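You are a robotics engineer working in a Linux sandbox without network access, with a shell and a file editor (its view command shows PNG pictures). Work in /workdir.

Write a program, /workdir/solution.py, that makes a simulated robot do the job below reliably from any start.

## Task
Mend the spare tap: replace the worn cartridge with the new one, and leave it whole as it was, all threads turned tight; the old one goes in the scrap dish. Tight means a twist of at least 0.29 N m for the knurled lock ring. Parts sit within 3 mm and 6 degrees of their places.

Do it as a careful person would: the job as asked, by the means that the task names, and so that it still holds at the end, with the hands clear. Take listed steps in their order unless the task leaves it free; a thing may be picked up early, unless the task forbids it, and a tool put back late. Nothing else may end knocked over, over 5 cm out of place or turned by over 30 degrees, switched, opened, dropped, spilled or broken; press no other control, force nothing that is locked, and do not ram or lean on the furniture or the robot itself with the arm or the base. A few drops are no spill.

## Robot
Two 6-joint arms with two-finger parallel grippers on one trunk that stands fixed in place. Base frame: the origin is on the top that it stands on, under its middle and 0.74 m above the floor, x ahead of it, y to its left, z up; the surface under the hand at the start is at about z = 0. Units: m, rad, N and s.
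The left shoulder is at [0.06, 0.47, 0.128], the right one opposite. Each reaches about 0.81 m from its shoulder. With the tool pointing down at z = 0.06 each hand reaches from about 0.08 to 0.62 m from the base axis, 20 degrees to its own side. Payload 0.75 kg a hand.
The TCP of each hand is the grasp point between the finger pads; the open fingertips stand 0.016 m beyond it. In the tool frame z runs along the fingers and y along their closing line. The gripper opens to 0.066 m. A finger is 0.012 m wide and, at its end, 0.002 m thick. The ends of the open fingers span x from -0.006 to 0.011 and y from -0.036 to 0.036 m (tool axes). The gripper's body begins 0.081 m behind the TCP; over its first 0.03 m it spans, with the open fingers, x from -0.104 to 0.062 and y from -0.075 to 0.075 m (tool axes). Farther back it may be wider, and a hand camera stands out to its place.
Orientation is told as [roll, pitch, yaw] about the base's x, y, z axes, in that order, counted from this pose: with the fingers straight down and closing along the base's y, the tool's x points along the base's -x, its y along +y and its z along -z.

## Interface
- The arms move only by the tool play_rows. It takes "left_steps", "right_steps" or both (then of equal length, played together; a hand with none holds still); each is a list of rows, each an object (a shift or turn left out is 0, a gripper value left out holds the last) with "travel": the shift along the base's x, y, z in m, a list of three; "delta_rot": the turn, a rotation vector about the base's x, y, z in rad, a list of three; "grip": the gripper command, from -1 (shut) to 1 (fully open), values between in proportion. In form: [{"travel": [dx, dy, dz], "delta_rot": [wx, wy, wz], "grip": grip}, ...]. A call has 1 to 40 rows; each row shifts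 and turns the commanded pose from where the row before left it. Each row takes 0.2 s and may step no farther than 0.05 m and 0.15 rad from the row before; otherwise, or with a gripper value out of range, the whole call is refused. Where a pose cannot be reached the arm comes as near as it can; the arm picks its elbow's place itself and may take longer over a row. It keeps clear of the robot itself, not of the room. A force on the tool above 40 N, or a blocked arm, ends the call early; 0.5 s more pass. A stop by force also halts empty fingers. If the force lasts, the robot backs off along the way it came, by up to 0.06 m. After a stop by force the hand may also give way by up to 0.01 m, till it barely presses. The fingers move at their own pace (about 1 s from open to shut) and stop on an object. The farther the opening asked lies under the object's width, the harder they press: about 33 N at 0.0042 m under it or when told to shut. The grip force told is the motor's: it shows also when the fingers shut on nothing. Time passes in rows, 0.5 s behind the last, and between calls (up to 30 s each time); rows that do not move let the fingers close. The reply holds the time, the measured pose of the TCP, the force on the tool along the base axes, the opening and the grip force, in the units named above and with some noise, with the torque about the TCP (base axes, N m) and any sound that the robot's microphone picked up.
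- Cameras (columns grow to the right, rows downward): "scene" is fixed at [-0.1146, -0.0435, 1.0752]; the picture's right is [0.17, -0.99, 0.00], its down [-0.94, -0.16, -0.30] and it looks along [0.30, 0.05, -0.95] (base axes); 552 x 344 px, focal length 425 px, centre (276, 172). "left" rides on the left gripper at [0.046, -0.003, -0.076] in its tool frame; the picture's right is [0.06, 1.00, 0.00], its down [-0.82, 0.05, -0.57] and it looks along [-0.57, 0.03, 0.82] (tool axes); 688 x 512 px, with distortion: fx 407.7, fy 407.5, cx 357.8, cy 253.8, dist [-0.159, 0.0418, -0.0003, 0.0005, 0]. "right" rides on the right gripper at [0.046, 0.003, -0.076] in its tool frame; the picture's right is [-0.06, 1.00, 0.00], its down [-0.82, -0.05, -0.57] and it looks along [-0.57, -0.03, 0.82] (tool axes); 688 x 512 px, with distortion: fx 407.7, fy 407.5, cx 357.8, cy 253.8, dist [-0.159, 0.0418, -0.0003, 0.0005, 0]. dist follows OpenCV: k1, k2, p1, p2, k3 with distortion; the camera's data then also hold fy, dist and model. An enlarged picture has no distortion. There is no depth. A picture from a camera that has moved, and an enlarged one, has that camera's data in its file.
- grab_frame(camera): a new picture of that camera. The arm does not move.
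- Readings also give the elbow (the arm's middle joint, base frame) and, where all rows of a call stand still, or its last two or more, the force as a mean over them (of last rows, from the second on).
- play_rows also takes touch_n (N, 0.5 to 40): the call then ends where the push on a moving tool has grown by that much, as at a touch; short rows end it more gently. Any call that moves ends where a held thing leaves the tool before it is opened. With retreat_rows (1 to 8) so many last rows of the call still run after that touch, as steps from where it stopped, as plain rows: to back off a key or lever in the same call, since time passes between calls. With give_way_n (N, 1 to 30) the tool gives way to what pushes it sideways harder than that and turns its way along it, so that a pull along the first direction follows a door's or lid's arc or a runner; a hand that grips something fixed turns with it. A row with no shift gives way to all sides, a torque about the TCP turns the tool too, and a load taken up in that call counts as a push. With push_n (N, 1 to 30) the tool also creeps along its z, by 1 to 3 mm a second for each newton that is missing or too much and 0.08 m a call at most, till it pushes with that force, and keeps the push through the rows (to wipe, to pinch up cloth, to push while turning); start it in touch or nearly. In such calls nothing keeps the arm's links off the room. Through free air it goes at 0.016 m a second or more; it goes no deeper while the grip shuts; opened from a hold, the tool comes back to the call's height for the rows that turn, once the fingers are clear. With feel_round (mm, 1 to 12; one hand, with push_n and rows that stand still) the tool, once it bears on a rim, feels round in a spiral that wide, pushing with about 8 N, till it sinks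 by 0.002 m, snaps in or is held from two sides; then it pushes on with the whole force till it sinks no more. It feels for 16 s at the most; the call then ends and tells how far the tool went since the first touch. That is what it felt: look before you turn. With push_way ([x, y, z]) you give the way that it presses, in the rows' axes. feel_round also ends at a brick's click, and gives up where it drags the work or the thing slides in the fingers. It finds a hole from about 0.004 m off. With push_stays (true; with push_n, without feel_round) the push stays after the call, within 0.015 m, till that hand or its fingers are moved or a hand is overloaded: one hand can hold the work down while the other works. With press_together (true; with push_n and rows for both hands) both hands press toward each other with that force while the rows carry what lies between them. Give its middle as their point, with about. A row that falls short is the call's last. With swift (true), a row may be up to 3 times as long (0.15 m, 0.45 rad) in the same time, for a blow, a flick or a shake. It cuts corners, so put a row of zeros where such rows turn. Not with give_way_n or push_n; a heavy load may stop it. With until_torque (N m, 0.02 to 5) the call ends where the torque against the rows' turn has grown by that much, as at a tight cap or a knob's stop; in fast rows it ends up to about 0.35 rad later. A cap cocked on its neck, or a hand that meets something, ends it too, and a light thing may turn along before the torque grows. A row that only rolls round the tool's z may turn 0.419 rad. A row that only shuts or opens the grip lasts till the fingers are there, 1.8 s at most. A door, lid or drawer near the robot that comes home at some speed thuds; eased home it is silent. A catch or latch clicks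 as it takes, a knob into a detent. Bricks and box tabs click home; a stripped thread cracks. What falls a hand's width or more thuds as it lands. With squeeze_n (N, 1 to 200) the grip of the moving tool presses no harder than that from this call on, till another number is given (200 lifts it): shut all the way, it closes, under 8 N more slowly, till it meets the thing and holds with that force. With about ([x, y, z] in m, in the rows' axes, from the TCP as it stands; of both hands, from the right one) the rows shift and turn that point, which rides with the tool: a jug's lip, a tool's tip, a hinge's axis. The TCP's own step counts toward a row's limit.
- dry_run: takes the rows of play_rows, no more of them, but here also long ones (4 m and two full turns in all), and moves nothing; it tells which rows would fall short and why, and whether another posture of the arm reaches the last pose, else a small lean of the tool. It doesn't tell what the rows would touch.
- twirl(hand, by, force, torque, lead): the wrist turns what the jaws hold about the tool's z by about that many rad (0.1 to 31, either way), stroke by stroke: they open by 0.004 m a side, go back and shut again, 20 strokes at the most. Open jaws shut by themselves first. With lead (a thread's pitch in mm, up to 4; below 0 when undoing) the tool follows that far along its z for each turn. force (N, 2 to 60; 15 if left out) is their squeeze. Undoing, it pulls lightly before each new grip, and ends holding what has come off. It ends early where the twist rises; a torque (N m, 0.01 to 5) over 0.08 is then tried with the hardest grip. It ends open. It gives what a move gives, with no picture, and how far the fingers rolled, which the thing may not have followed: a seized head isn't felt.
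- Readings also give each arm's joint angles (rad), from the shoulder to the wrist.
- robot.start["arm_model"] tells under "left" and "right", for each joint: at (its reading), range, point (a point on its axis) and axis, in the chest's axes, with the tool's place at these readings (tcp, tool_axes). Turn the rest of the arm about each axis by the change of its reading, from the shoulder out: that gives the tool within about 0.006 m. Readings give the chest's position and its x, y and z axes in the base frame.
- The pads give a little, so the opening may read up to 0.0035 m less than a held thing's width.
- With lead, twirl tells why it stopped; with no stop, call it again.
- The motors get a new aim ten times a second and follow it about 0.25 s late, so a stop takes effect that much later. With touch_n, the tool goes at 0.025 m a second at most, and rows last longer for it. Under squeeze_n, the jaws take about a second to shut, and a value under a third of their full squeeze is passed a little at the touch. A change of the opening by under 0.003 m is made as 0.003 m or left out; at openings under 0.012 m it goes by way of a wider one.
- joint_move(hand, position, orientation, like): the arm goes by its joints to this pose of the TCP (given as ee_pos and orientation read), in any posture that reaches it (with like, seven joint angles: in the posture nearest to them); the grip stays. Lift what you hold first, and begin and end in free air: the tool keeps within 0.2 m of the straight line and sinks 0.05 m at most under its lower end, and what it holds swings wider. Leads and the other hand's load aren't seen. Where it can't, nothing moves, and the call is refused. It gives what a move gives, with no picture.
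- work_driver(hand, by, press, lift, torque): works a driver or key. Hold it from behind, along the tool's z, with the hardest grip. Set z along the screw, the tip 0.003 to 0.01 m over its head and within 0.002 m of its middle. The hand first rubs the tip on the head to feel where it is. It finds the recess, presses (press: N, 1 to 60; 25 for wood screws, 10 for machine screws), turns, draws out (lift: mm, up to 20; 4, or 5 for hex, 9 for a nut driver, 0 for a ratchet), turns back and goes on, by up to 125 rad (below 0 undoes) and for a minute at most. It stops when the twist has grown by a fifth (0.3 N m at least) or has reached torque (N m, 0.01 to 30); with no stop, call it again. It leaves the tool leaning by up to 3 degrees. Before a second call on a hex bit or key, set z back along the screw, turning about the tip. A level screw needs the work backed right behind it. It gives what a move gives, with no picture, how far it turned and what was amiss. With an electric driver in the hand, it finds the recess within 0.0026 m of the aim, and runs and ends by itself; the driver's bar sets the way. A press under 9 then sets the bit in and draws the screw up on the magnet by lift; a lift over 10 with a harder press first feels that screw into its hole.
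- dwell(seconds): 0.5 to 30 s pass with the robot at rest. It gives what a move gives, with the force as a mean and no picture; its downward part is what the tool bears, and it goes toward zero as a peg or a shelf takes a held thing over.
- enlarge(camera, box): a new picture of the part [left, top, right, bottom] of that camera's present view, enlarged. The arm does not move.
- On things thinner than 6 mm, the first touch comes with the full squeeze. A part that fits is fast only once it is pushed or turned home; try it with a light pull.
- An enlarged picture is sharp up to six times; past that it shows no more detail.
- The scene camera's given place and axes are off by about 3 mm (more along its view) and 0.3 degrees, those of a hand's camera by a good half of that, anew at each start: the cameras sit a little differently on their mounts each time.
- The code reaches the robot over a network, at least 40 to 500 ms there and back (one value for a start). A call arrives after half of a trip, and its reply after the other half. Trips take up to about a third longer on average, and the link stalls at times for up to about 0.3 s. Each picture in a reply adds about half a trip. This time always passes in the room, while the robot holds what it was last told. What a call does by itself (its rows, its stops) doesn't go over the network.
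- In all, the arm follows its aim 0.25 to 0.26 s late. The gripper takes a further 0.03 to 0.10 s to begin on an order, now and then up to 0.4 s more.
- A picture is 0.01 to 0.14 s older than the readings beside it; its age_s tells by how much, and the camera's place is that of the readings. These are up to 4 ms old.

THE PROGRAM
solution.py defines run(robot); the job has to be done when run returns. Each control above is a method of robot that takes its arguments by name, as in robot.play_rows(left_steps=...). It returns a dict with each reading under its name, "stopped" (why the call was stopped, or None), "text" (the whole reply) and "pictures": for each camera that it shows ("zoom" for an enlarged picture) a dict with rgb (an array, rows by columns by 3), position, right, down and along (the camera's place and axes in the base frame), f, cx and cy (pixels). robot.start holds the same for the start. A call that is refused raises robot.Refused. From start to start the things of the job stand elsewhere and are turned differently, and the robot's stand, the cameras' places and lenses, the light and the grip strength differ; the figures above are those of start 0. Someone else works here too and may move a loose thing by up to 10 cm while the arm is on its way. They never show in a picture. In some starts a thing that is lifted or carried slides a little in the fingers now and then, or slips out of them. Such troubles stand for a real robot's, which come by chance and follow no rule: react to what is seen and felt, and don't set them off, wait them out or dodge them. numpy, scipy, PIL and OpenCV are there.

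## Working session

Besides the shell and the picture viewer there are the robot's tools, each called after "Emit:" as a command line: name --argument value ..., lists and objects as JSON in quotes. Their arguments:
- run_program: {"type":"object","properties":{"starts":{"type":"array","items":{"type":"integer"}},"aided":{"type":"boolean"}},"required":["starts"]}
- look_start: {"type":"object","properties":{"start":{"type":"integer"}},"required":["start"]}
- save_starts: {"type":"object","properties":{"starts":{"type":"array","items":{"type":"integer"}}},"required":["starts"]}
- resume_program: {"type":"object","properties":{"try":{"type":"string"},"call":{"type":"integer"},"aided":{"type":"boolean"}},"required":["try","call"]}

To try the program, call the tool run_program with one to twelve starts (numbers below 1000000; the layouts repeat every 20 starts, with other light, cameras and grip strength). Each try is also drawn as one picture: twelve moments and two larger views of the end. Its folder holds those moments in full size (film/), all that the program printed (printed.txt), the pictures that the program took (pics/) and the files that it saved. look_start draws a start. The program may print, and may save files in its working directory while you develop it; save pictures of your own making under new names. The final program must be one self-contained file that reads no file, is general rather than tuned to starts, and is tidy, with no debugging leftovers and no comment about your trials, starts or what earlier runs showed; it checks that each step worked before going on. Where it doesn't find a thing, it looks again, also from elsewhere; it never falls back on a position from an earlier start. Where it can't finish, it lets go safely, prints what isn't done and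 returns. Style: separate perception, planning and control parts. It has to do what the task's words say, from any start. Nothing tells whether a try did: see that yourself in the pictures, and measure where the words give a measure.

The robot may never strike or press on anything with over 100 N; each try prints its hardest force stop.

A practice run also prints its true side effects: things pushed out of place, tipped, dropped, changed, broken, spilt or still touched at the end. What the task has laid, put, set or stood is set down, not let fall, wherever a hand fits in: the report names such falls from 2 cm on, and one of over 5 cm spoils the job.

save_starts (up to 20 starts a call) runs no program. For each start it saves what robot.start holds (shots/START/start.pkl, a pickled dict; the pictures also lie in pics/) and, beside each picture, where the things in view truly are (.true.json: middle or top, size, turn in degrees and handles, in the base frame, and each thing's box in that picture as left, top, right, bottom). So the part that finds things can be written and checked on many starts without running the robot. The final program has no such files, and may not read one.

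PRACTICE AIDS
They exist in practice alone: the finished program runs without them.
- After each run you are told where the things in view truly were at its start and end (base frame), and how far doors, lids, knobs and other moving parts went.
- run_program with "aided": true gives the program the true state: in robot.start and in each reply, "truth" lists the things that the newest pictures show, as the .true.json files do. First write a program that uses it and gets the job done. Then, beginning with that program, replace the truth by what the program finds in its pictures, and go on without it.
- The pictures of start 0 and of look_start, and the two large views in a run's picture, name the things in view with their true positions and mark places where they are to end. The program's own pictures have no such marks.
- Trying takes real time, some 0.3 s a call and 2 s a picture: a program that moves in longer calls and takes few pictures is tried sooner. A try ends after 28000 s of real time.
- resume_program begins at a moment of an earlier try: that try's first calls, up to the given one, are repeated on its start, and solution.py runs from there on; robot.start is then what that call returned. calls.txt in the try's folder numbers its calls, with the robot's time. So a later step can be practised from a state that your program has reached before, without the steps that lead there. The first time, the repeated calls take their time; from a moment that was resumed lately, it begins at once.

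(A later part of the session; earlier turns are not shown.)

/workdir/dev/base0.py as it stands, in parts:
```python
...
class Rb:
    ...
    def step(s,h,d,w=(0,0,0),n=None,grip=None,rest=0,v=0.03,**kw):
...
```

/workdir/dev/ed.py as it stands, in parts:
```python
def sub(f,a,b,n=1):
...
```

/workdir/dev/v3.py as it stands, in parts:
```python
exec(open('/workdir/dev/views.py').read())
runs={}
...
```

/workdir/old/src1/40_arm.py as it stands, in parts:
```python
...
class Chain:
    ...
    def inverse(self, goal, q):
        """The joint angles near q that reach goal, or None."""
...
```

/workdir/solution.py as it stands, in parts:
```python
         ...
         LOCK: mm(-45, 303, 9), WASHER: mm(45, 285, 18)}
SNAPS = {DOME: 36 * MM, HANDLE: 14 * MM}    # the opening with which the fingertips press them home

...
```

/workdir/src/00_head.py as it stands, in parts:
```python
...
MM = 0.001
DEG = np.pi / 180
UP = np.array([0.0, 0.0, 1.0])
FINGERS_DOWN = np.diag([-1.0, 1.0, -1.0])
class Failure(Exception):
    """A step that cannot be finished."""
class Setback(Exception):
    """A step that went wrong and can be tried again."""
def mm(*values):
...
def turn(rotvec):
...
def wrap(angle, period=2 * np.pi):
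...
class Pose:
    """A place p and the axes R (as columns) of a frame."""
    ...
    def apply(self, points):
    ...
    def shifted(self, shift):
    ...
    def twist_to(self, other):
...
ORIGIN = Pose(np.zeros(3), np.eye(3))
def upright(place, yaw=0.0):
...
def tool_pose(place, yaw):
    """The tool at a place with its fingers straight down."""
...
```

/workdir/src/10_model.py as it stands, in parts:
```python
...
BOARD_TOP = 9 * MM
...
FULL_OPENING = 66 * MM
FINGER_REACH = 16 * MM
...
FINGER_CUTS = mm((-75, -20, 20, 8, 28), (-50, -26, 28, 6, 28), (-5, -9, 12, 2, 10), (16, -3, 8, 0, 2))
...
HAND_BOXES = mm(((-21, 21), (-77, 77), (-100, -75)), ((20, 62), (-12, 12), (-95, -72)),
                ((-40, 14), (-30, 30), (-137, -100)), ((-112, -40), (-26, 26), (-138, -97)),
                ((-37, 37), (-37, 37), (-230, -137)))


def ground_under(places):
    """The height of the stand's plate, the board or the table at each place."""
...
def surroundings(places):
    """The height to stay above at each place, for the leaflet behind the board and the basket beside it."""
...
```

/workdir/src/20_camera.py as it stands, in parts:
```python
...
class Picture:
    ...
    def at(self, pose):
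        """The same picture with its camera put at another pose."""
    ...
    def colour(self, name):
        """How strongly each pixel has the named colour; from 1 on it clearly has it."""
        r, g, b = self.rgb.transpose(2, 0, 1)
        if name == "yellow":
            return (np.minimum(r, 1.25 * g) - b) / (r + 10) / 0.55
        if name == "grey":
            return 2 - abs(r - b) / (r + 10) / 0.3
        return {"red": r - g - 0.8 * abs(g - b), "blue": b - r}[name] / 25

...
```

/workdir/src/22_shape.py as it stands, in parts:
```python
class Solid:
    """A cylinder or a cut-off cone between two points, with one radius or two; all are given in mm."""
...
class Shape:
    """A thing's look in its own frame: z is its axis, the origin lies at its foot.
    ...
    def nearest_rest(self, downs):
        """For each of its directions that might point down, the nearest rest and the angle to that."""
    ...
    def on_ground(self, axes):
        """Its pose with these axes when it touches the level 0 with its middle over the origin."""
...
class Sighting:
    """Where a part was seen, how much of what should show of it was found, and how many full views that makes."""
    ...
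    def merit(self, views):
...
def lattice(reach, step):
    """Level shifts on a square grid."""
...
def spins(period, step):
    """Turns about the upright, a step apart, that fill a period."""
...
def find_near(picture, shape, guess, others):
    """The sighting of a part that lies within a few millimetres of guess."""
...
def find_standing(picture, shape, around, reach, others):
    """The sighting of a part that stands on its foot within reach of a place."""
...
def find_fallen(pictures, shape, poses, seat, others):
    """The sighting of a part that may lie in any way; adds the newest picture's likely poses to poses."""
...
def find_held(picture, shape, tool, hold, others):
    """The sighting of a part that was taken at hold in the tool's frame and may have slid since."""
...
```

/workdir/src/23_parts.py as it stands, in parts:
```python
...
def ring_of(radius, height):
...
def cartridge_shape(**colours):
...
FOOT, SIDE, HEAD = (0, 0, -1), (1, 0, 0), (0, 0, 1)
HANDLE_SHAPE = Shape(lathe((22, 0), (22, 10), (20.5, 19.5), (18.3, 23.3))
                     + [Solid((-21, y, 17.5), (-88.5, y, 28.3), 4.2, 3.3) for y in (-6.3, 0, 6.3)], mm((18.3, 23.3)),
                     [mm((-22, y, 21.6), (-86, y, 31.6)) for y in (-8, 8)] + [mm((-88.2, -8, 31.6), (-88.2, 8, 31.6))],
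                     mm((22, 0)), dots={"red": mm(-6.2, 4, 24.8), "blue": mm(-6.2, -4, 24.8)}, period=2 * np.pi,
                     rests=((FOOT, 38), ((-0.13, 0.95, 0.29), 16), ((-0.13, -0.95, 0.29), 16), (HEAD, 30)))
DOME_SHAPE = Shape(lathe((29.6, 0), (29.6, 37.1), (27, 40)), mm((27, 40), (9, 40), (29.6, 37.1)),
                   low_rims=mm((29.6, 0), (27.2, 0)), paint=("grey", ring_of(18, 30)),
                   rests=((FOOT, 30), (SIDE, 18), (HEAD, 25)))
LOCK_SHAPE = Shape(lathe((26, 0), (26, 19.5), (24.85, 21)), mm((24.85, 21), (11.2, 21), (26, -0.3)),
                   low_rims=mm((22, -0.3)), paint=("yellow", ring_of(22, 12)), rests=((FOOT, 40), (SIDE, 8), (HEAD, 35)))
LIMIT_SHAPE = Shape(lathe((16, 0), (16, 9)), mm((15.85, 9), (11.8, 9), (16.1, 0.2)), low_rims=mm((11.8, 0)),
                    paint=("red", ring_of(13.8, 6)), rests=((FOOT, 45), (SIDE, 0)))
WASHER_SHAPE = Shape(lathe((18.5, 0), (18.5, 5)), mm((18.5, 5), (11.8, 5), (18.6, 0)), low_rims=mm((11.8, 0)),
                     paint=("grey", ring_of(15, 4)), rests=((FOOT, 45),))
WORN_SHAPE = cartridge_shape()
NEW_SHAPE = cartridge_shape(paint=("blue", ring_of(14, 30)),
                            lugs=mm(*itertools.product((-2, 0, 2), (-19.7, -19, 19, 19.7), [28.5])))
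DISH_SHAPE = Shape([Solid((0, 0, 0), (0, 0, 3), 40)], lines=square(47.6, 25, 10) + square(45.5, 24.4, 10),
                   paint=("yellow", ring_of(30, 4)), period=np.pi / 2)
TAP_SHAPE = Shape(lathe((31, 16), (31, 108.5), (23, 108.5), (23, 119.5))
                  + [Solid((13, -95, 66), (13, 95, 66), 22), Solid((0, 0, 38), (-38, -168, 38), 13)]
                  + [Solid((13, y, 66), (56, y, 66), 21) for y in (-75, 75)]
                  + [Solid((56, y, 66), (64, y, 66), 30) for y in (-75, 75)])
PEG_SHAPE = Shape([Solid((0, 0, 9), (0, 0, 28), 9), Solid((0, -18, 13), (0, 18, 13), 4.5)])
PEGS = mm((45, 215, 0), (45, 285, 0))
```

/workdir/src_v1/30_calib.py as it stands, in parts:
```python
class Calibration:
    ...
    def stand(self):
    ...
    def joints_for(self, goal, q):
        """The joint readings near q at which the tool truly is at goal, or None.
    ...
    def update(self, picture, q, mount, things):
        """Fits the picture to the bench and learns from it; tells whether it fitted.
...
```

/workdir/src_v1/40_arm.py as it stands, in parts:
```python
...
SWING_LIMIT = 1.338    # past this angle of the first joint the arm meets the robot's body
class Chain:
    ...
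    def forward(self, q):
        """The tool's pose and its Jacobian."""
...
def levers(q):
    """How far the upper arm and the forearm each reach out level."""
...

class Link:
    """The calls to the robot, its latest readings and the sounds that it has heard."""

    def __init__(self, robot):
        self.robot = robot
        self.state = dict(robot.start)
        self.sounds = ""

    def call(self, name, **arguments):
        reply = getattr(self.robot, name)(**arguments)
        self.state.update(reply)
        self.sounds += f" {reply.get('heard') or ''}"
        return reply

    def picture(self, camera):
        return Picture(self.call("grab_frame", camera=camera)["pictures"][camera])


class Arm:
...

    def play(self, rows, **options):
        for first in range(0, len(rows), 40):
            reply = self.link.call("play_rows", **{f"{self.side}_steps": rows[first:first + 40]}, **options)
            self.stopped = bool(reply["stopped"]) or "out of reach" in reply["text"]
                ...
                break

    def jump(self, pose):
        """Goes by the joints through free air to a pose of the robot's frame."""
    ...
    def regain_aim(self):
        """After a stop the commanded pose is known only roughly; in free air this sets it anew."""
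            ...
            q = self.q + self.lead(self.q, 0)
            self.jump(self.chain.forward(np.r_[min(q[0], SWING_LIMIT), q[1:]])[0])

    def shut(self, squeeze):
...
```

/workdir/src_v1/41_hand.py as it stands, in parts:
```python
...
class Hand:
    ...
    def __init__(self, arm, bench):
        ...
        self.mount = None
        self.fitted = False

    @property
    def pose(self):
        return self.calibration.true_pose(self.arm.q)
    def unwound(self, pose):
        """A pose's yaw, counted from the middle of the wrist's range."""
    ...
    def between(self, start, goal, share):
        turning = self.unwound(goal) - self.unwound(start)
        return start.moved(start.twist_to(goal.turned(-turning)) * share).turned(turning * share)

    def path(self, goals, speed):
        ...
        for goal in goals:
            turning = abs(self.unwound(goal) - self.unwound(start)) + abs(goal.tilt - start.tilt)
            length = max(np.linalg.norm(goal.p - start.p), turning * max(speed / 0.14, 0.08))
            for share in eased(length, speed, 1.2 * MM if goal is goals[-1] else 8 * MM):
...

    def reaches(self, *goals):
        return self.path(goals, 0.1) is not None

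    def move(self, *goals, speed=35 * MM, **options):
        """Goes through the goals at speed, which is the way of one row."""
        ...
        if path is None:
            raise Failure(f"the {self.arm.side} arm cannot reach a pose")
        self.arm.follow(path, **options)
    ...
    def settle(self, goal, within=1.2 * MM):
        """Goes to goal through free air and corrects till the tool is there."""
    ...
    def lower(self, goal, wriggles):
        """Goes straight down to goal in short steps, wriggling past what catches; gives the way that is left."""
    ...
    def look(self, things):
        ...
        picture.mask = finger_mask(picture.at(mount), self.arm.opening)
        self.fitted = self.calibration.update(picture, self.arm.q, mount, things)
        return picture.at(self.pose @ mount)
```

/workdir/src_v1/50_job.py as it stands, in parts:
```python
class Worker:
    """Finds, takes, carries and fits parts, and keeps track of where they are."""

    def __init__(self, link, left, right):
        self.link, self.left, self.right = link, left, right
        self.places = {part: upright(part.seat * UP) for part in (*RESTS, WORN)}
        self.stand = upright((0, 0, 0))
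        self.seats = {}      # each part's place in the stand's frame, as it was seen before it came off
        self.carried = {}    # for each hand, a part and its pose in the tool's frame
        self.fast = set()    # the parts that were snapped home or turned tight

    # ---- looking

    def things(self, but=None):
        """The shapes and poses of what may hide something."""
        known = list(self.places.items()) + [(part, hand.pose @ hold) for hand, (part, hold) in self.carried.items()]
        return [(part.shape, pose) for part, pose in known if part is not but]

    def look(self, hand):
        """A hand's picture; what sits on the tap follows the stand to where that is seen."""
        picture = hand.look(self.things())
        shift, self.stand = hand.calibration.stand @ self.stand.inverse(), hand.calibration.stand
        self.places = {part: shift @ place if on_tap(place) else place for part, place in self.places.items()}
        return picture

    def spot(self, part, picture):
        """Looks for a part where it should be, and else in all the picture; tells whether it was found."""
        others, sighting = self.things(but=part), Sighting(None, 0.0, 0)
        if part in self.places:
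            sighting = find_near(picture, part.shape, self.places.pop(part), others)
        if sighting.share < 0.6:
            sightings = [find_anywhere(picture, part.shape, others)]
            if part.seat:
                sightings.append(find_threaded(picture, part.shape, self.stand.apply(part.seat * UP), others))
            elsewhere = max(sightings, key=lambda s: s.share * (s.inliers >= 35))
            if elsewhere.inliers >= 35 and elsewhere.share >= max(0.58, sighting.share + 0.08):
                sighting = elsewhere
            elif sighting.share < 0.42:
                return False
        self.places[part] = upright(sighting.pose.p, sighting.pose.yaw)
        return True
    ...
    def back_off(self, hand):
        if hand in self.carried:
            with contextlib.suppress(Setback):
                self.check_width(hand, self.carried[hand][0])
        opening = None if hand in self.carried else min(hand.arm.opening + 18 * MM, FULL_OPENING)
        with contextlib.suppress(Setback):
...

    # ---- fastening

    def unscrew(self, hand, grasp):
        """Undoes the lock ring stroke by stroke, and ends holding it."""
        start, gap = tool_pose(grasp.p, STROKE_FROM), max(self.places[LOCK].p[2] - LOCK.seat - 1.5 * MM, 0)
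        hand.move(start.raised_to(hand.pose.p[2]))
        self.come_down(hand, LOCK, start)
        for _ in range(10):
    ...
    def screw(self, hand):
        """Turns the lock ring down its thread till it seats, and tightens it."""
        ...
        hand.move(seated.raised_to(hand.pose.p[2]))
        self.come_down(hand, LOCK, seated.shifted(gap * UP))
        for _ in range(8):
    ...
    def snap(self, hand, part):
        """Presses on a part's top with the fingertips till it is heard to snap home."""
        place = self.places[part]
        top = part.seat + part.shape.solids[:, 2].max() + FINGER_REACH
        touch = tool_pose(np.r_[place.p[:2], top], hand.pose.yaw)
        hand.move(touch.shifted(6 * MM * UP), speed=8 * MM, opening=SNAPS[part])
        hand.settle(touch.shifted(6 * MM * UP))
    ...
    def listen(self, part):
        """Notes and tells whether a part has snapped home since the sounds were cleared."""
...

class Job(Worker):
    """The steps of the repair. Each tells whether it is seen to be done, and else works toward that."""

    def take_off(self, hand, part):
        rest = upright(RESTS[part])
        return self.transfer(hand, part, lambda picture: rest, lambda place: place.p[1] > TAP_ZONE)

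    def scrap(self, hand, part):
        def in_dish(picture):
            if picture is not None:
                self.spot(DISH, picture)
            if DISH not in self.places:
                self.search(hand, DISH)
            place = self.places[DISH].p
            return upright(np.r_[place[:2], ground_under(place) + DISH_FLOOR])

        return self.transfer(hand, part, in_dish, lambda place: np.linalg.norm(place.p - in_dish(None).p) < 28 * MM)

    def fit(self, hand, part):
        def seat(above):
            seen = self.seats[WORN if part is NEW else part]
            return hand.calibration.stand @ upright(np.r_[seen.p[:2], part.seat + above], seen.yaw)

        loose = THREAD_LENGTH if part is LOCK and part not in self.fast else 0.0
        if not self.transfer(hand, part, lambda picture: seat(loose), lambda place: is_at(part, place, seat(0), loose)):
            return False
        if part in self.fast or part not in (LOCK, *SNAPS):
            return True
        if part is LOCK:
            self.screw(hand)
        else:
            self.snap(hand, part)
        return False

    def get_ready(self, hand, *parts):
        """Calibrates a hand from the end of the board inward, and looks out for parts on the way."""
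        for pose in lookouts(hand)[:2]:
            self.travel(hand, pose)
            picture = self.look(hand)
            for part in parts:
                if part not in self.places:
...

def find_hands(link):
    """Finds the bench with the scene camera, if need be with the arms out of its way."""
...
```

```bash
cd /workdir && cat > src/35_plan.py <<'E'
# =============================================================================
# Planning
# =============================================================================

PINCH = 9 * MM    # how far beyond the TCP the pads pinch


def across(height, width, step=15 * DEG, first=0.0):
    """Pinches across a part's axis: the pads' frame on the part, and what the gripper reads there."""
    return [(Pose(height * UP, spin @ turn(first * UP) @ FINGERS_DOWN), width) for spin in spins(2 * np.pi, step)]


@dataclass(frozen=True, eq=False)
class Part:
    """A thing of the job and how it is handled."""
    name: str
    shape: Shape
    seat: float = 0.0       # the height of its foot in the tap
    entry: float = 0.0      # the height of its foot at which it may first catch on the tap
    hold: float = 0.0       # how far over its foot the TCP takes it
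    width: float = 0.0      # what the gripper reads on it
    opening: float = 0.0    # with which the fingers come down over it
    facing: float = 0.0     # the tool's yaw against its own
    facet: float = 15 * DEG    # the turn from one such grip to the next
    squeeze: float = 200    # N; a hard grip on the thrust ring would pinch the cartridge too
    pinches: tuple = ()     # where else it can be taken when it has fallen

    def __repr__(self):
        return self.name


LEVER = Pose(mm(-38, 0, 20.2), turn((0, 9 * DEG, 0)) @ FINGERS_DOWN)
LEVER_PINCHES = [(LEVER @ Pose(np.zeros(3), turn((quarter * np.pi / 2, 0, 0))), width)
                 for quarter, width in enumerate(mm(19, 6, 19, 6))]
CARTRIDGE = dict(facing=np.pi / 2, facet=np.pi / 2, pinches=(*across(*mm(16, 33)), *across(*mm(46, 19))))

HANDLE = Part("handle", HANDLE_SHAPE, *mm(152, 170, 22, 43, 66), facing=-20 * DEG,
              pinches=(*across(*mm(7, 43)), *LEVER_PINCHES))
DOME = Part("cover dome", DOME_SHAPE, *mm(109, 139, 36, 56.2, 66), pinches=(*across(*mm(17, 56.2)),))
LIMIT = Part("heat limit ring", LIMIT_SHAPE, *mm(134, 150, 17.5, 30, 48))
LOCK = Part("lock ring", LOCK_SHAPE, *mm(113, 136, 20, 49.5, 66))
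WASHER = Part("thrust ring", WASHER_SHAPE, *mm(126, 150, 15.5, 36, 52), squeeze=12)
WORN = Part("worn cartridge", WORN_SHAPE, *mm(91, 126, 73, 9, 40), **CARTRIDGE)
NEW = Part("new cartridge", NEW_SHAPE, *mm(91, 126, 73, 9, 40), **CARTRIDGE)
DISH = Part("scrap dish", DISH_SHAPE)

# What covers the cartridge, from the top down, and where each part waits meanwhile.
RESTS = {HANDLE: mm(-15, 165, 9), DOME: mm(-35, 235, 9), LIMIT: mm(45, 215, 18),
         LOCK: mm(-45, 303, 9), WASHER: mm(45, 285, 18)}
SPARE_SPOTS = mm(*itertools.product(range(-75, 16, 30), range(150, 301, 25), [9]))
SNAPS = {DOME: 36 * MM, HANDLE: 14 * MM}    # the opening with which the fingertips press them home

DISH_FLOOR = 4 * MM
THREAD_PITCH, THREAD_LENGTH = 2 * MM, 6 * MM
STROKE_FROM, STROKE = -145 * DEG, 225 * DEG
SLOW_ROLL = 0.1    # rad a row
FREE, SEATED = 0.16, 0.23    # N m as read: a little and well over what the free thread takes
TIGHT = 0.42       # N m as read: 0.29, the wrist's own friction and a margin


def on_tap(place):
    return place.p[2] > 60 * MM and np.linalg.norm(place.p[:2]) < 35 * MM


def on_peg(place):
    return np.linalg.norm((PEGS - place.p)[:, :2], axis=1).min() < 8 * MM


def stands(place):
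    return place.tilt < 5 * DEG


def is_at(part, place, target, loose):
    """Whether a part stands at its target, or up to loose above it."""
    miss = place.p - target.p
    miss[2] -= np.clip(miss[2], 0, loose)
    turned = wrap(place.yaw - target.yaw, part.shape.period) if part.shape.period else 0.0
    return stands(place) and np.linalg.norm(miss) < 3.5 * MM and abs(turned) < 6 * DEG


def lookouts(hand):
    """Poses from which a hand's camera sees its side of the bench, from the board's end inward, and the rest."""
    spots = [(20, 325, 190), (0, 220, 210), (0, 110, 215), (-50, 170, 200), (-30, 270, 170), (110, 400, 170)]
    return [tool_pose(mm(x, hand.sign * y, z), hand.facing) for x, y, z in spots]


def box_points(ranges, step):
    ticks = [np.linspace(low, high, int((high - low) / step) + 2) for low, high in ranges]
    return np.stack(np.meshgrid(*ticks), -1).reshape(-1, 3)


def finger_cuts(depths):
    return np.stack([np.interp(depths, FINGER_CUTS[:, 0], column) for column in FINGER_CUTS.T[1:]], -1)


@functools.cache
def hand_points(opening):
    """Points that fill the hand in the tool's frame, with a margin round its body."""
    depths = np.linspace(FINGER_CUTS[0, 0], FINGER_REACH, 20)
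    finger = np.vstack([box_points((cut[:2], cut[2:] + opening / 2, (z, z)), 6 * MM)
                        for z, cut in zip(depths, finger_cuts(depths))])
    return np.vstack([finger, finger * [1, -1, 1], *(box_points(box + mm(-5, 5), 8 * MM) for box in HAND_BOXES)])


# The tool's axes for leans of up to 60 degrees, and how far each of them leans.
LEAN_ANGLES = np.array([lean for lean in lattice(60 * DEG, 5 * DEG) if np.linalg.norm(lean) < 61 * DEG])
LEANS = np.array([turn(lean) @ FINGERS_DOWN for lean in LEAN_ANGLES])
STAGE = 200    # the cost of each quarter turn that a part still needs; a degree of lean costs about 1


@functools.cache
def hand_levels(opening):
    """The height of the hand's lowest point over the TCP, for each of the leans."""
    return (hand_points(opening) @ LEANS[:, 2].T).min(0)


@dataclass(frozen=True, eq=False)
class Grip:
    """How a part is held: its pose in the tool's frame, the gripper's reading, and the opening that frees it."""
    part: Part
    hold: Pose
    width: float
    opening: float
    oddness: float = 0.0    # the cost of its being unlike the usual grip

    def tool_for(self, place):
        return place @ self.hold.inverse()

    def fits(self):
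        """Whether the pads are the first to meet the part."""
        x, y, z = self.hold.apply(self.part.shape.points).T
        low, high, inner, _ = finger_cuts(z).T
        between = (z < FINGER_REACH + 2 * MM) & (x > low - 2 * MM) & (x < high + 2 * MM)
        return z.min() > -60 * MM and (abs(y) - inner)[between].max() < self.width / 2 + 2.5 * MM

    def ways_down(self):
        """For each lean of the tool, the cost of leaving the part on level ground so, and its fall."""
        shape, ups = self.part.shape, LEANS[:, 2]
        falls = np.maximum((self.hold.apply(shape.corners) @ ups.T).min(0) - hand_levels(self.opening) - MM, 0)
        rests, misses = shape.nearest_rest(-ups @ self.hold.R)
        risks = misses / shape.leeways[rests]
        costs = (STAGE * np.round(1 + shape.downs[rests, 2]) + 40 * risks ** 2 + 3 * falls / MM
                 + 0.5 * np.linalg.norm(LEAN_ANGLES, axis=1) / DEG)
        return np.where((risks < 1) & (falls < 8 * MM), costs, np.inf), falls

    @functools.cached_property
    def cost(self):
        return self.oddness + self.ways_down()[0].min() if self.fits() else np.inf


@functools.cache
def grips_of(part):
    """Every pinch of a part, with the fingers coming from all round."""
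    usual, grips = across(part.hold - PINCH, part.width, part.facet, part.facing), []
    for index, (pads, width) in enumerate((*usual, *part.pinches)):
        if index < len(usual):
            opening, oddness = part.opening, 0.15 * abs(wrap(pads.yaw - part.facing, part.shape.period or 1e-9)) / DEG
        else:
            opening, oddness = min(width + 22 * MM, FULL_OPENING), 25
        for pitch in np.arange(0, 360, 10) * DEG:
            tool = pads @ Pose(np.zeros(3), turn((0, pitch, 0))) @ upright(-PINCH * UP)
            grips.append(Grip(part, tool.inverse(), width, opening, oddness))
    return grips


def settled(shape, pose):
    """The pose into which a part that is let go on the board tips."""
    rest = shape.downs[shape.nearest_rest(-pose.R[2:])[0][0]]
    if shape.period < 2 * np.pi:
        rest = turn(np.arctan2(-pose.R[2, 1], -pose.R[2, 0]) * UP) @ rest
    axes = Rotation.align_vectors([-UP], [pose.R @ rest])[0].as_matrix() @ pose.R
    return shape.on_ground(axes).shifted(np.r_[pose.apply(shape.middle)[:2], BOARD_TOP])


class Relief:
    """A map of how high things reach over the bench."""
    CELL, CORNER, SIZE = 2 * MM, mm(-400, -700), np.array([400, 700])

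    def __init__(self, heights):
        self.heights = np.float32(heights)

    @classmethod
    @functools.cache
    def bare(cls):
        places = cls.CORNER + cls.CELL * np.moveaxis(np.indices(cls.SIZE), 0, -1)
        return cls(np.maximum(ground_under(places), surroundings(places)))

    def cells(self, points):
        return tuple(np.clip(np.round((points[:, :2] - self.CORNER) / self.CELL), 0, self.SIZE - 1).astype(int).T)

    def grown(self, margin):
        return Relief(cv2.dilate(self.heights, np.ones(2 * [2 * round(margin / self.CELL) + 1])))

    def including(self, things, margin=CELL):
        """The map with the things (shape, pose) on it, each grown sideways by margin."""
        added = Relief(np.zeros(self.SIZE))
        for shape, pose in things:
            points = pose.apply(shape.points)
            np.maximum.at(added.heights, self.cells(points), np.float32(points[:, 2]))
        return Relief(np.maximum(self.heights, added.grown(margin).heights))

    def depth(self, points):
        """How far the points would have to rise to be clear."""
        return (self.heights[self.cells(points)] - points[:, 2]).max()


class Planner:
    """Chooses grips, places and ways that keep clear of all that is known to be on the bench."""
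    CLEARANCE, LOWEST_WAY, GRAZE = 9 * MM, 49 * MM, 1.5 * MM
    NUDGE = 100 * MM    # how far someone may have moved a loose thing

    def __init__(self, fixtures, places, mishaps):
        self.places, self.mishaps = places, mishaps
        self.fixed = Relief.bare().including(fixtures)
        loose = [(part.shape, place) for part, place in places.items() if not on_tap(place)]
        heights = self.relief().grown(14 * MM).including(loose, self.NUDGE).heights
        self.airspace = Relief(np.maximum(heights, self.LOWEST_WAY) + self.CLEARANCE)

    def relief(self, but=None):
        return self.fixed.including([(part.shape, place) for part, place in self.places.items() if part is not but])

    def lack(self, tool, grip=None):
        """How far a tool's pose lies under the free air, for the hand and what it may hold."""
        body = [hand_points(FULL_OPENING), hand_points(FULL_OPENING / 2), hand_points(0.0)]
        if grip:
            body.append(grip.hold.apply(grip.part.shape.points))
        return self.airspace.depth(tool.apply(np.vstack(body)))

    def above(self, tool, grip=None):
        return tool.shifted(max(self.lack(tool, grip), 0) * UP)

    def way_out(self, tool):
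        """Poses from a tool's pose back along its fingers into the free air."""
        way = [tool]
        while (lack := self.lack(way[-1])) > 0.5 * MM:
            way.append(way[-1].shifted(-min(lack, 15 * MM) * tool.R[:, 2]))
        return way

    def route(self, hand, goal):
        """Waypoints through the free air to goal."""
        start = hand.pose
        poses = [self.above(hand.between(start, goal, share), hand.grip) for share in np.linspace(0, 1, 25)]
        heights, corners = np.array([pose.p[2] for pose in poses]), [0]
        while (i := corners[-1]) < len(poses) - 1:
            corners.append(max(j for j in range(i + 1, len(poses))
                               if (np.linspace(heights[i], heights[j], j - i + 1) > heights[i:j + 1] - 2 * MM).all()))
        waypoints = [start]
        for pose in (poses[i] for i in corners):
            if min(np.linalg.norm(pose.twist_to(end) * [1, 1, 1, 0.1, 0.1, 0.1]) for end in (waypoints[-1], goal)) > 4 * MM:
                waypoints.append(pose)
        return waypoints[1:] + [goal]

    def allows(self, hand, grip, place, relief):
        """Whether the hand can take or leave a part at a place with a grip."""
        tool, body = grip.tool_for(place), hand_points(grip.opening)
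        if relief.depth(tool.apply(body)) > self.GRAZE or not hand.can_be_at(tool):
            return False
        way = self.way_out(tool)
        return (all(relief.depth(pose.apply(body)) < self.GRAZE for pose in way)
                and hand.reaches(*self.route(hand, way[-1]), tool, self.above(tool, grip)))

    def awkwardness(self, hand, tool):
        """The cost of a tool's pose: for its lean, its yaw, and what has gone wrong there before."""
        misses = [np.linalg.norm(tool.twist_to(mishap) * [1, 1, 0.3, 0.07, 0.07, 0.07]) for mishap in self.mishaps]
        return ((0.7 * (np.pi - tool.tilt) + 0.1 * abs(wrap(tool.yaw - hand.facing))) / DEG
                + 60 * sum(miss < 30 * MM for miss in misses))

    def best_grip(self, hand, part, place, dearest=3 * STAGE):
        """The grip that brings a part at a place nearest to being held upright, or None."""
        options, relief = [], self.relief(but=part)
        for grip in grips_of(part):
            down = grip.hold.R @ -place.R[2]
            if down[2] > np.cos(55 * DEG) and down @ GAZE > STEEP and grip.cost < dearest:
                options.append((grip.cost + self.awkwardness(hand, grip.tool_for(place)), grip))
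        options.sort(key=lambda option: option[0])
        return next((grip for cost, grip in options if cost < dearest and self.allows(hand, grip, place, relief)), None)

    def placing(self, hand, wanted):
        """The pose in which to leave what a hand holds: the wanted one if that can be, else a spare one."""
        grip, relief = hand.grip, self.relief()
        period = grip.part.shape.period
        first = 0.0 if period else hand.facing - grip.tool_for(wanted).yaw
        targets = [wanted.turned(first + angle) for angle in np.arange(0, 2 * np.pi - 1e-6, period or 15 * DEG)]
        loose = [(part.shape, place) for part, place in self.places.items() if not on_tap(place)]
        room = Relief.bare().including(loose, 6 * MM)
        for target in sorted(targets, key=lambda pose: self.awkwardness(hand, grip.tool_for(pose))):
            if (grip.tool_for(target).tilt > 155 * DEG and room.depth(target.apply(grip.part.shape.points)) < self.GRAZE
                    and self.allows(hand, grip, target, relief)):
                return target
        return self.spare_placing(hand, wanted, relief)

    def spare_placing(self, hand, near, relief):
        """A pose on the board from which the part can be taken better than it is held now."""
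        grip, shape, room = hand.grip, hand.grip.part.shape, relief.grown(10 * MM)
        (costs, falls), leans = grip.ways_down(), []
        for i in np.argsort(costs)[:np.isfinite(costs).sum()]:
            if len(leans) < 6 and all(np.linalg.norm(LEAN_ANGLES[i] - LEAN_ANGLES[j]) > 9 * DEG for j in leans):
                leans.append(i)
        options = []
        for i, spin, spot in itertools.product(leans, spins(2 * np.pi, 30 * DEG), SPARE_SPOTS * [1, hand.sign, 1]):
            target = shape.on_ground(spin @ LEANS[i] @ grip.hold.R).shifted(spot + falls[i] * UP)
            cost = costs[i] + 0.3 * self.awkwardness(hand, grip.tool_for(target)) + np.linalg.norm(spot - near.p) / (10 * MM)
            options.append((cost, STAGE * (costs[i] // STAGE) or 25, target))
        options.sort(key=lambda option: option[0])
        possible = ((dearest, target) for _, dearest, target in options
                    if room.depth(target.apply(shape.points)) < self.GRAZE
                    and room.depth(settled(shape, target).apply(shape.points)) < self.GRAZE
                    and self.allows(hand, grip, target, relief))
        targets = []
        for dearest, target in itertools.islice(possible, 25):
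            if self.best_grip(hand, grip.part, settled(shape, target), dearest):
                return target
            targets.append(target)
        if not targets:
            raise Failure(f"there is no room to set the {grip.part} down")
        return targets[0]


E
python3 - <<'E'
import sys; sys.path.insert(0,'/workdir/dev')
from ed import sub
sub('23_parts.py',"mm((22, 0)), dots","mm((21.3, 0.5)), dots")
sub('23_parts.py',"mm((29.6, 0), (27.2, 0))","mm((29.6, 0), (26, 0))")
sub('23_parts.py',"low_rims=mm((22, -0.3))","low_rims=mm((23.8, 0))")
sub('23_parts.py',"rests=((FOOT, 45), (SIDE, 0))","rests=((FOOT, 45), (SIDE, 1))")
sub('23_parts.py',"WORN_SHAPE = cartridge_shape()",'WORN_SHAPE = cartridge_shape(paint=("olive", ring_of(14, 30)))')
sub('23_parts.py',"PEG_SHAPE =","WALL_SHAPE = Shape([Solid((67.3, -109.5, 106), (67.3, 109.5, 106), 2.7)])\nPEG_SHAPE =")
sub('20_camera.py','"blue": b - r}[name] / 25','"blue": b - r, "olive": 4 * (g - b)}[name] / 25')
sub('10_model.py','''                ((-37, 37), (-37, 37), (-230, -137)))
''','''                ((-37, 37), (-37, 37), (-230, -137)))
GAZE = np.array([-0.57, 0.0, 0.82])    # where a hand's camera looks, in the tool's axes
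STEEP = 0.45    # the least downward part of that at which its picture shows the bench well
''')
sub('41_hand.py','''        self.fitted = False

''','''        self.fitted = False
        self.grip = None    # on the part that it carries

''')
sub('41_hand.py','''            turning = abs(self.unwound(goal) - self.unwound(start)) + abs(goal.tilt - start.tilt)
''','''            turning = self.unwound(goal) - self.unwound(start)
            turning = abs(turning) + np.linalg.norm(start.twist_to(goal.turned(-turning))[3:])
''')
sub('41_hand.py','''    def reaches(self, *goals):
        return self.path(goals, 0.1) is not None
''','''    def can_be_at(self, pose):
        """Whether a pose is within reach at all; a quick check."""
        q = self.arm.q
        for share in (0.5, 1.0):
            q = None if q is None else self.calibration.joints_for(self.between(self.pose, pose, share), q)
        return q is not None and is_easy(q)

    def reaches(self, *goals):
        """Whether the way through the goals can be gone in easy postures."""
        path = self.path(goals, 0.1)
        return path is not None and all(map(is_easy, path[len(path) // 8:]))
''')
sub('41_hand.py','raise Failure(f"the {self.arm.side} arm cannot reach a pose")','raise Setback(f"the {self.arm.side} arm cannot reach a pose")')
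sub('41_hand.py','''        self.fitted = self.calibration.update(picture, self.arm.q, mount, things)
''','''        self.fitted = -self.pose.R[2] @ GAZE > STEEP - 0.05 and self.calibration.update(picture, self.arm.q, mount, things)
''')
sub('40_arm.py','''class Link:
''','''def is_easy(q):
    """Whether the elbow keeps off the room's wall, and the wrist is not so straight that it would whirl."""
    return -levers(q)[0] * abs(np.sin(q[0])) < 85 * MM and q[4] > 12 * DEG


class Link:
''')
sub('40_arm.py','''        reply = getattr(self.robot, name)(**arguments)
''','''        try:
            reply = getattr(self.robot, name)(**arguments)
        except self.robot.Refused as refusal:
            raise Setback(f"the robot refuses: {refusal}") from refusal
''')
sub('40_arm.py','''            self.jump(self.chain.forward(np.r_[min(q[0], SWING_LIMIT), q[1:]])[0])
''','''            with contextlib.suppress(Setback):
                self.jump(self.chain.forward(np.r_[min(q[0], SWING_LIMIT), q[1:]])[0])
''')
s=open('/workdir/src/50_job.py').read()
i=s.index('    # ---- fastening'); j=s.index('class Job(Worker)'); k=s.index('def find_hands')
head='''class Worker:
    """Finds, takes, carries and fits parts, and keeps track of where they are."""

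    def __init__(self, link, left, right):
        self.link, self.left, self.right = link, left, right
        self.places = {part: upright(part.seat * UP) for part in (*RESTS, WORN)}
        self.stand = ORIGIN
        self.seats = {}      # each part's place in the stand's frame, as it was seen before it came off
        self.fast = set()    # the parts that were snapped home or turned tight
        self.mishaps = []    # the tool's poses at which something went wrong

    def other(self, hand):
        return self.right if hand is self.left else self.left

    def planner(self):
        fixtures = [(TAP_SHAPE, self.stand), (WALL_SHAPE, self.stand), *((PEG_SHAPE, upright(peg)) for peg in PEGS)]
        return Planner(fixtures, self.places, self.mishaps)

    # ---- looking

    def things(self, but=None):
        """The shapes and poses of what may hide something."""
        held = [(hand.grip.part, hand.pose @ hand.grip.hold) for hand in (self.left, self.right) if hand.grip]
        known = [(part.shape, pose) for part, pose in [*self.places.items(), *held] if part is not but]
        return [(TAP_SHAPE, self.stand)] + known

    def note(self, part, pose):
        self.places[part] = upright(pose.p, pose.yaw * bool(part.shape.period)) if stands(pose) else pose

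    def look(self, hand):
        """A hand's picture; what sits on the tap follows the stand to where that is seen."""
        picture = hand.look(self.things())
        shift, self.stand = hand.calibration.stand @ self.stand.inverse(), hand.calibration.stand
        for part, place in self.places.items():
            if on_tap(place):
                self.note(part, shift @ place)
        return picture

    def watch(self, hand, but=None):
        """A hand's picture, in which it also looks whether the loose things around have been moved."""
        picture = self.look(hand)
        for part, place in self.places.items():
            near = np.linalg.norm((place.p - hand.pose.p)[:2]) < 2 * Planner.NUDGE
            if near and hand.fitted and not on_tap(hand.pose) and not on_tap(place) and part is not but:
                others = self.things(but=part)
                if find_near(picture, part.shape, place, others).share < 0.5:
                    moved = find_standing(picture, part.shape, place.p, Planner.NUDGE, others)
                    if moved.merit(0.8) > 0.65:
                        self.note(part, moved.pose)
        return picture

    def spot(self, part, picture):
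        """Looks for a part where it should be, and else for it standing anywhere; tells whether it was found."""
        others, sighting = self.things(but=part), Sighting()
        if part in self.places:
            sighting = find_near(picture, part.shape, self.places.pop(part), others)
        if sighting.share < 0.6:
            elsewhere = find_standing(picture, part.shape, picture.pose.apply(150 * MM * UP), 200 * MM, others)
            if elsewhere.merit(0.7) >= max(0.6, sighting.share + 0.08):
                sighting = elsewhere
            elif sighting.share < 0.42:
                return False
        self.note(part, sighting.pose)
        return True

    def search(self, hand, part):
        """Looks for a lost part from one place after another, till the pictures agree on where and how it lies."""
        pictures, poses, sighting = [], [], Sighting()
        nearest_first = sorted(lookouts(hand), key=lambda pose: np.linalg.norm(pose.p - hand.pose.p))
        for looker, pose in [*((hand, pose) for pose in nearest_first),
                             *((self.other(hand), pose) for pose in lookouts(self.other(hand)))]:
            if looker.can_be_at(pose) and sighting.merit(1.7) < 0.62:
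                self.travel(looker, pose, opening=None if looker.grip else FULL_OPENING)
                picture = self.look(looker)
                if looker.fitted:
                    pictures.append(picture)
                    sighting = find_fallen(pictures, part.shape, poses, self.stand.apply(part.seat * UP), self.things())
        if sighting.merit(1.7) < 0.5:
            raise Failure(f"the {part} is not to be found")
        self.note(part, sighting.pose)

    def hand_for(self, part):
        """The hand that holds a part or can take it."""
        usual = self.right if part in (WORN, NEW) else self.left
        hands = usual, self.other(usual)
        if not any(hand.grip for hand in hands):
            if part not in self.places:
                self.search(usual, part)
            hands = (hand for hand in hands if self.planner().best_grip(hand, part, self.places[part]))
            return next(hands, usual)
        return next(hand for hand in hands if hand.grip)

    def approach(self, hand, part):
        """Brings the open hand over a part and looks at it; gives the grip to take it with, if there is one."""
        def hover_for(grip):
            place = self.places[part]
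            return self.planner().way_out(grip.tool_for(place) if grip else tool_pose(place.p, hand.facing))[-1]

        def distance(pose):
            return np.linalg.norm(hand.pose.twist_to(pose) * [1, 1, 0.2, 0.03, 0.03, 0.03])

        for _ in range(6):
            grip = self.planner().best_grip(hand, part, self.places[part])
            hover, opening = hover_for(grip), (grip or part).opening
            if max(distance(hover), abs(hand.arm.opening - opening)) > 5 * MM:
                self.travel(hand, hover, opening=opening)
            if not self.spot(part, self.watch(hand, but=part)):
                raise Setback(f"the {part} is not where it should be")
            planner = self.planner()
            allowed = not grip or planner.allows(hand, grip, self.places[part], planner.relief(but=part))
            if allowed and distance(hover_for(grip)) < 6 * MM:
                return grip
        raise Setback(f"the {part} does not stay where it is seen")

    def update_hold(self, hand, picture):
        part, hold = hand.grip.part, hand.grip.hold
        sighting = find_held(picture, part.shape, hand.pose, hold, self.things(but=part))
        if sighting.share >= 0.5:
            slide = hold.twist_to(hand.pose.inverse() @ sighting.pose)
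            within_noise = np.linalg.norm(slide[:3]) < 2.5 * MM and np.linalg.norm(slide[3:5]) < 3 * DEG
            hand.grip = replace(hand.grip, hold=hold.moved(slide * (0.5 if within_noise else 1.0)))

    # ---- moving

    @staticmethod
    def check_width(hand, part):
        if abs(hand.arm.opening - (hand.grip or part).width) > 4 * MM:
            hand.grip = None
            raise Setback(f"the {part} is not in the fingers")

    def travel(self, hand, goal, **options):
        """Goes through the free air to goal, when the other hand has made way."""
        other = self.other(hand)
        if abs(other.pose.p[1]) < 260 * MM:
            other.move(*self.planner().route(other, lookouts(other)[0]))
        hand.move(*self.planner().route(hand, goal), **options)
        if hand.grip:
            self.check_width(hand, hand.grip.part)

    def rise(self, hand, start=None, **options):
        """Goes into the free air from where it is or should be: straight up with a part, else back along the fingers."""
        planner, start = self.planner(), start or hand.pose
        hand.move(planner.above(start, hand.grip) if hand.grip else planner.way_out(start)[-1], speed=10 * MM, **options)
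        hand.arm.regain_aim()

    def back_off(self, hand):
        with contextlib.suppress(Setback):
            if hand.grip:
                self.check_width(hand, hand.grip.part)
        with contextlib.suppress(Setback):
            self.rise(hand, opening=None if hand.grip else min(hand.arm.opening + 18 * MM, FULL_OPENING), free=False)

    @staticmethod
    def come_down(hand, grasp, opening):
        """Puts the open fingers round a part."""
        def left():
            return (grasp.p - hand.pose.p) @ grasp.R[:, 2]

        hand.settle(grasp.shifted(-left() * grasp.R[:, 2]), within=2 * MM)
        hand.move(grasp, speed=8 * MM, opening=opening)
        if left() > 3 * MM:
            hand.move(grasp, speed=4 * MM, free=False)
        if left() > 3 * MM:
            raise Setback("the fingers do not get round the part")
        hand.settle(grasp)

    def pull(self, hand, forces):
        """Pulls straight up, harder and harder; tells whether the hand came up."""
        start = hand.pose
        for force in forces:
            hand.move(start.shifted(4 * MM * UP), speed=4 * MM, free=False, push=force * UP)
            if hand.pose.p[2] > start.p[2] + 2.5 * MM:
                return True
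        return False

    def pick(self, hand, grip):
        part, place = grip.part, self.places[grip.part]
        grasp = grip.tool_for(place)
        self.fast.discard(part)
        if on_tap(place):
            self.seats.setdefault(part, hand.calibration.stand.inverse() @ place)
        if on_tap(place) and part is LOCK and place.p[2] < LOCK.seat + THREAD_LENGTH + 3 * MM:
            self.unscrew(hand)
            grasp = tool_pose(np.r_[place.p[:2], hand.pose.p[2]], hand.pose.yaw)
        else:
            self.come_down(hand, grasp, grip.opening)
            hand.arm.shut(part.squeeze)
        hold = hand.pose.inverse() @ self.places.pop(part)
        hand.grip = replace(grip, hold=hold.shifted((grip.hold.p - hold.p) * [0, 1, 0]))
        self.check_width(hand, part)
        if on_tap(place) and not self.pull(hand, (0, 6, 11, 16, 21)):
            self.places[part], hand.grip = place, None
            raise Setback(f"the {part} does not come off")
        self.rise(hand, grasp, free=False)
        self.check_width(hand, part)

    def put(self, hand, wanted):
        """Sets the carried part down in the pose that wanted gives, or else where it can be taken better."""
        part = hand.grip.part
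        for attempt in range(6):
            planner = self.planner()
            target = planner.placing(hand, wanted())
            release = hand.grip.tool_for(target)
            hover = planner.above(release, hand.grip)
            if attempt and np.linalg.norm(hand.pose.twist_to(hover) * [1, 1, 0.3, 0.05, 0.05, 0.05]) < 5 * MM:
                break
            self.travel(hand, hover)
            self.update_hold(hand, self.watch(hand))
        else:
            raise Setback(f"the {part} does not lie still in the fingers")
        in_tap, guided = on_tap(target), on_tap(target) or on_peg(target)
        entry = release.shifted((part.entry - target.p[2] if in_tap else 12 * MM) * UP)
        hand.settle(hover, within=2 * MM)
        hand.move(entry, speed=8 * MM)
        self.check_width(hand, part)
        hand.settle(entry, within=0.7 * MM if in_tap else 1.2 * MM)
        self.link.sounds = ""
        left = hand.lower(release.shifted(-MM * UP), mm(1.5, 3) if guided else ())
        self.check_width(hand, part)
        if left > (7 if guided else 15) * MM:
            raise Setback(f"the {part} does not go down")
        if in_tap and part is not LOCK:
            hand.move(release.shifted(-MM * UP), free=False, push=-5 * UP)
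        self.listen(part)
        self.note(part, target if stands(target) else settled(part.shape, target))
        opening, hand.grip = hand.grip.opening, None
        self.rise(hand, opening=opening)
        if not stands(self.places[part]):
            del self.places[part]

    def transfer(self, hand, part, wanted, arrived):
        """Tells whether a part is seen to have arrived; if not, it is taken toward its wanted pose."""
        if not hand.grip:
            grip = self.approach(hand, part)
            if arrived(self.places[part]):
                return True
            if not grip:
                raise Failure(f"the {part} lies where the fingers cannot get at it")
            self.pick(hand, grip)
        self.put(hand, wanted)
        return False

'''
mid=s[i:j]
mid=mid.replace('''    def unscrew(self, hand, grasp):
        """Undoes the lock ring stroke by stroke, and ends holding it."""
        start, gap = tool_pose(grasp.p, STROKE_FROM), max(self.places[LOCK].p[2] - LOCK.seat - 1.5 * MM, 0)
''','''    def unscrew(self, hand):
        """Undoes the lock ring stroke by stroke, and ends holding it."""
        start = tool_pose(self.places[LOCK].p + LOCK.hold * UP, STROKE_FROM)
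        gap = max(self.places[LOCK].p[2] - LOCK.seat - 1.5 * MM, 0)
''').replace("self.come_down(hand, LOCK, start)","self.come_down(hand, start, LOCK.opening)").replace("self.come_down(hand, LOCK, seated.shifted(gap * UP))","self.come_down(hand, seated.shifted(gap * UP), LOCK.opening)").replace("part.shape.solids[:, 2].max()","SNAPS[part][1]").replace("opening=SNAPS[part])","opening=SNAPS[part][0])")
job='''class Job(Worker):
    """The steps of the repair. Each tells whether it is seen to be done, and else works toward that."""

    def get_ready(self, hand, *parts):
        """Calibrates a hand from the end of the board inward, and finds parts on the way."""
        for pose in lookouts(hand)[:2]:
            self.travel(hand, pose)
            picture = self.look(hand)
            for part in parts:
                if part not in self.places:
                    self.spot(part, picture)
        for part in parts:
            if part not in self.places:
                self.search(hand, part)
        return hand.fitted

    def take_off(self, part):
        hand = self.hand_for(part)
        rest = upright(RESTS[part] if hand is self.left else SPARE_SPOTS[0] * [1, -1, 1])
        return self.transfer(hand, part, lambda: rest, lambda place: stands(place) and abs(place.p[1]) > 135 * MM)

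    def scrap(self, part):
        def in_dish():
            place = self.places[DISH].p
            return upright(np.r_[place[:2], ground_under(place) + DISH_FLOOR])

        def arrived(place):
            return np.linalg.norm((place.apply(part.shape.middle) - in_dish().p)[:2]) < 28 * MM

        return self.transfer(self.hand_for(part), part, in_dish, arrived)

    def fit(self, part):
        def seat(above):
            seen = self.seats[WORN if part is NEW else part]
            return hand.calibration.stand @ upright(np.r_[seen.p[:2], part.seat + above], seen.yaw)

        hand = self.hand_for(part)
        loose = THREAD_LENGTH if part is LOCK and part not in self.fast else 0.0
        if not self.transfer(hand, part, lambda: seat(loose), lambda place: is_at(part, place, seat(0), loose)):
            return False
        if part in self.fast or part not in (LOCK, *SNAPS):
            return True
        if part is LOCK:
            self.screw(hand)
        else:
            self.snap(hand, part)
        return False

    def withdraw(self):
        """Sets down what a hand may still hold, and takes both hands away."""
        for hand in sorted((self.left, self.right), key=lambda hand: not hand.grip):
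            if hand.grip:
                self.put(hand, lambda: upright(SPARE_SPOTS[0] * [1, hand.sign, 1]))
            self.travel(hand, lookouts(hand)[0], opening=FULL_OPENING)
        return True

    def steps(self):
        """What is to be done, each with its method and that method's arguments."""
        return [("find the new cartridge and the dish", self.get_ready, self.right, NEW, DISH),
                ("find the tap", self.get_ready, self.left),
                *((f"take off the {part}", self.take_off, part) for part in RESTS),
                ("put the worn cartridge in the scrap dish", self.scrap, WORN),
                ("fit the new cartridge", self.fit, NEW),
                *((f"put back the {part}", self.fit, part) for part in reversed(RESTS)),
                ("take the hands away", self.withdraw)]

    def do(self, step, *arguments):
        for _ in range(12):
            try:
                if step(*arguments):
                    return
            except Setback as setback:
                print(f"Trying again: {setback}.")
                hand = min(self.left, self.right, key=lambda hand: hand.arm.idle)
                self.mishaps.append(hand.pose)
                self.back_off(hand)
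        raise Failure("it went wrong again and again")


'''
job=job.replace("min(self.left, self.right, key=lambda hand: hand.arm.idle)","self.left if self.link.side == \"left\" else self.right")
open('/workdir/src/50_job.py','w').write(head+mid+job+s[k:])
sub('40_arm.py','''        self.sounds = ""

''','''        self.sounds = ""
        self.side = None    # of the arm that moved last

''')
sub('40_arm.py','''    def play(self, rows, **options):
''','''    def play(self, rows, **options):
        self.link.side = self.side
''')
sub('35_plan.py',"SNAPS = {DOME: 36 * MM, HANDLE: 14 * MM}    # the opening with which the fingertips press them home","SNAPS = {DOME: mm(36, 40), HANDLE: mm(14, 23)}    # the opening with which the fingertips press them home, and where")
E
sed -n '/def snap/,/self.rise/p' src/50_job.py
```

```text
    def snap(self, hand, part):
        """Presses on a part's top with the fingertips till it is heard to snap home."""
        place = self.places[part]
        top = part.seat + SNAPS[part][1] + FINGER_REACH
        touch = tool_pose(np.r_[place.p[:2], top], hand.pose.yaw)
        hand.move(touch.shifted(6 * MM * UP), speed=8 * MM, opening=SNAPS[part][0])
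        hand.settle(touch.shifted(6 * MM * UP))
        for force in (16, 21, 26):
            hand.move(touch, speed=4 * MM, free=False, push=-force * UP)
            if self.listen(part):
                break
        hand.move(touch.shifted(6 * MM * UP), speed=4 * MM, free=False)
        self.rise(hand)
```

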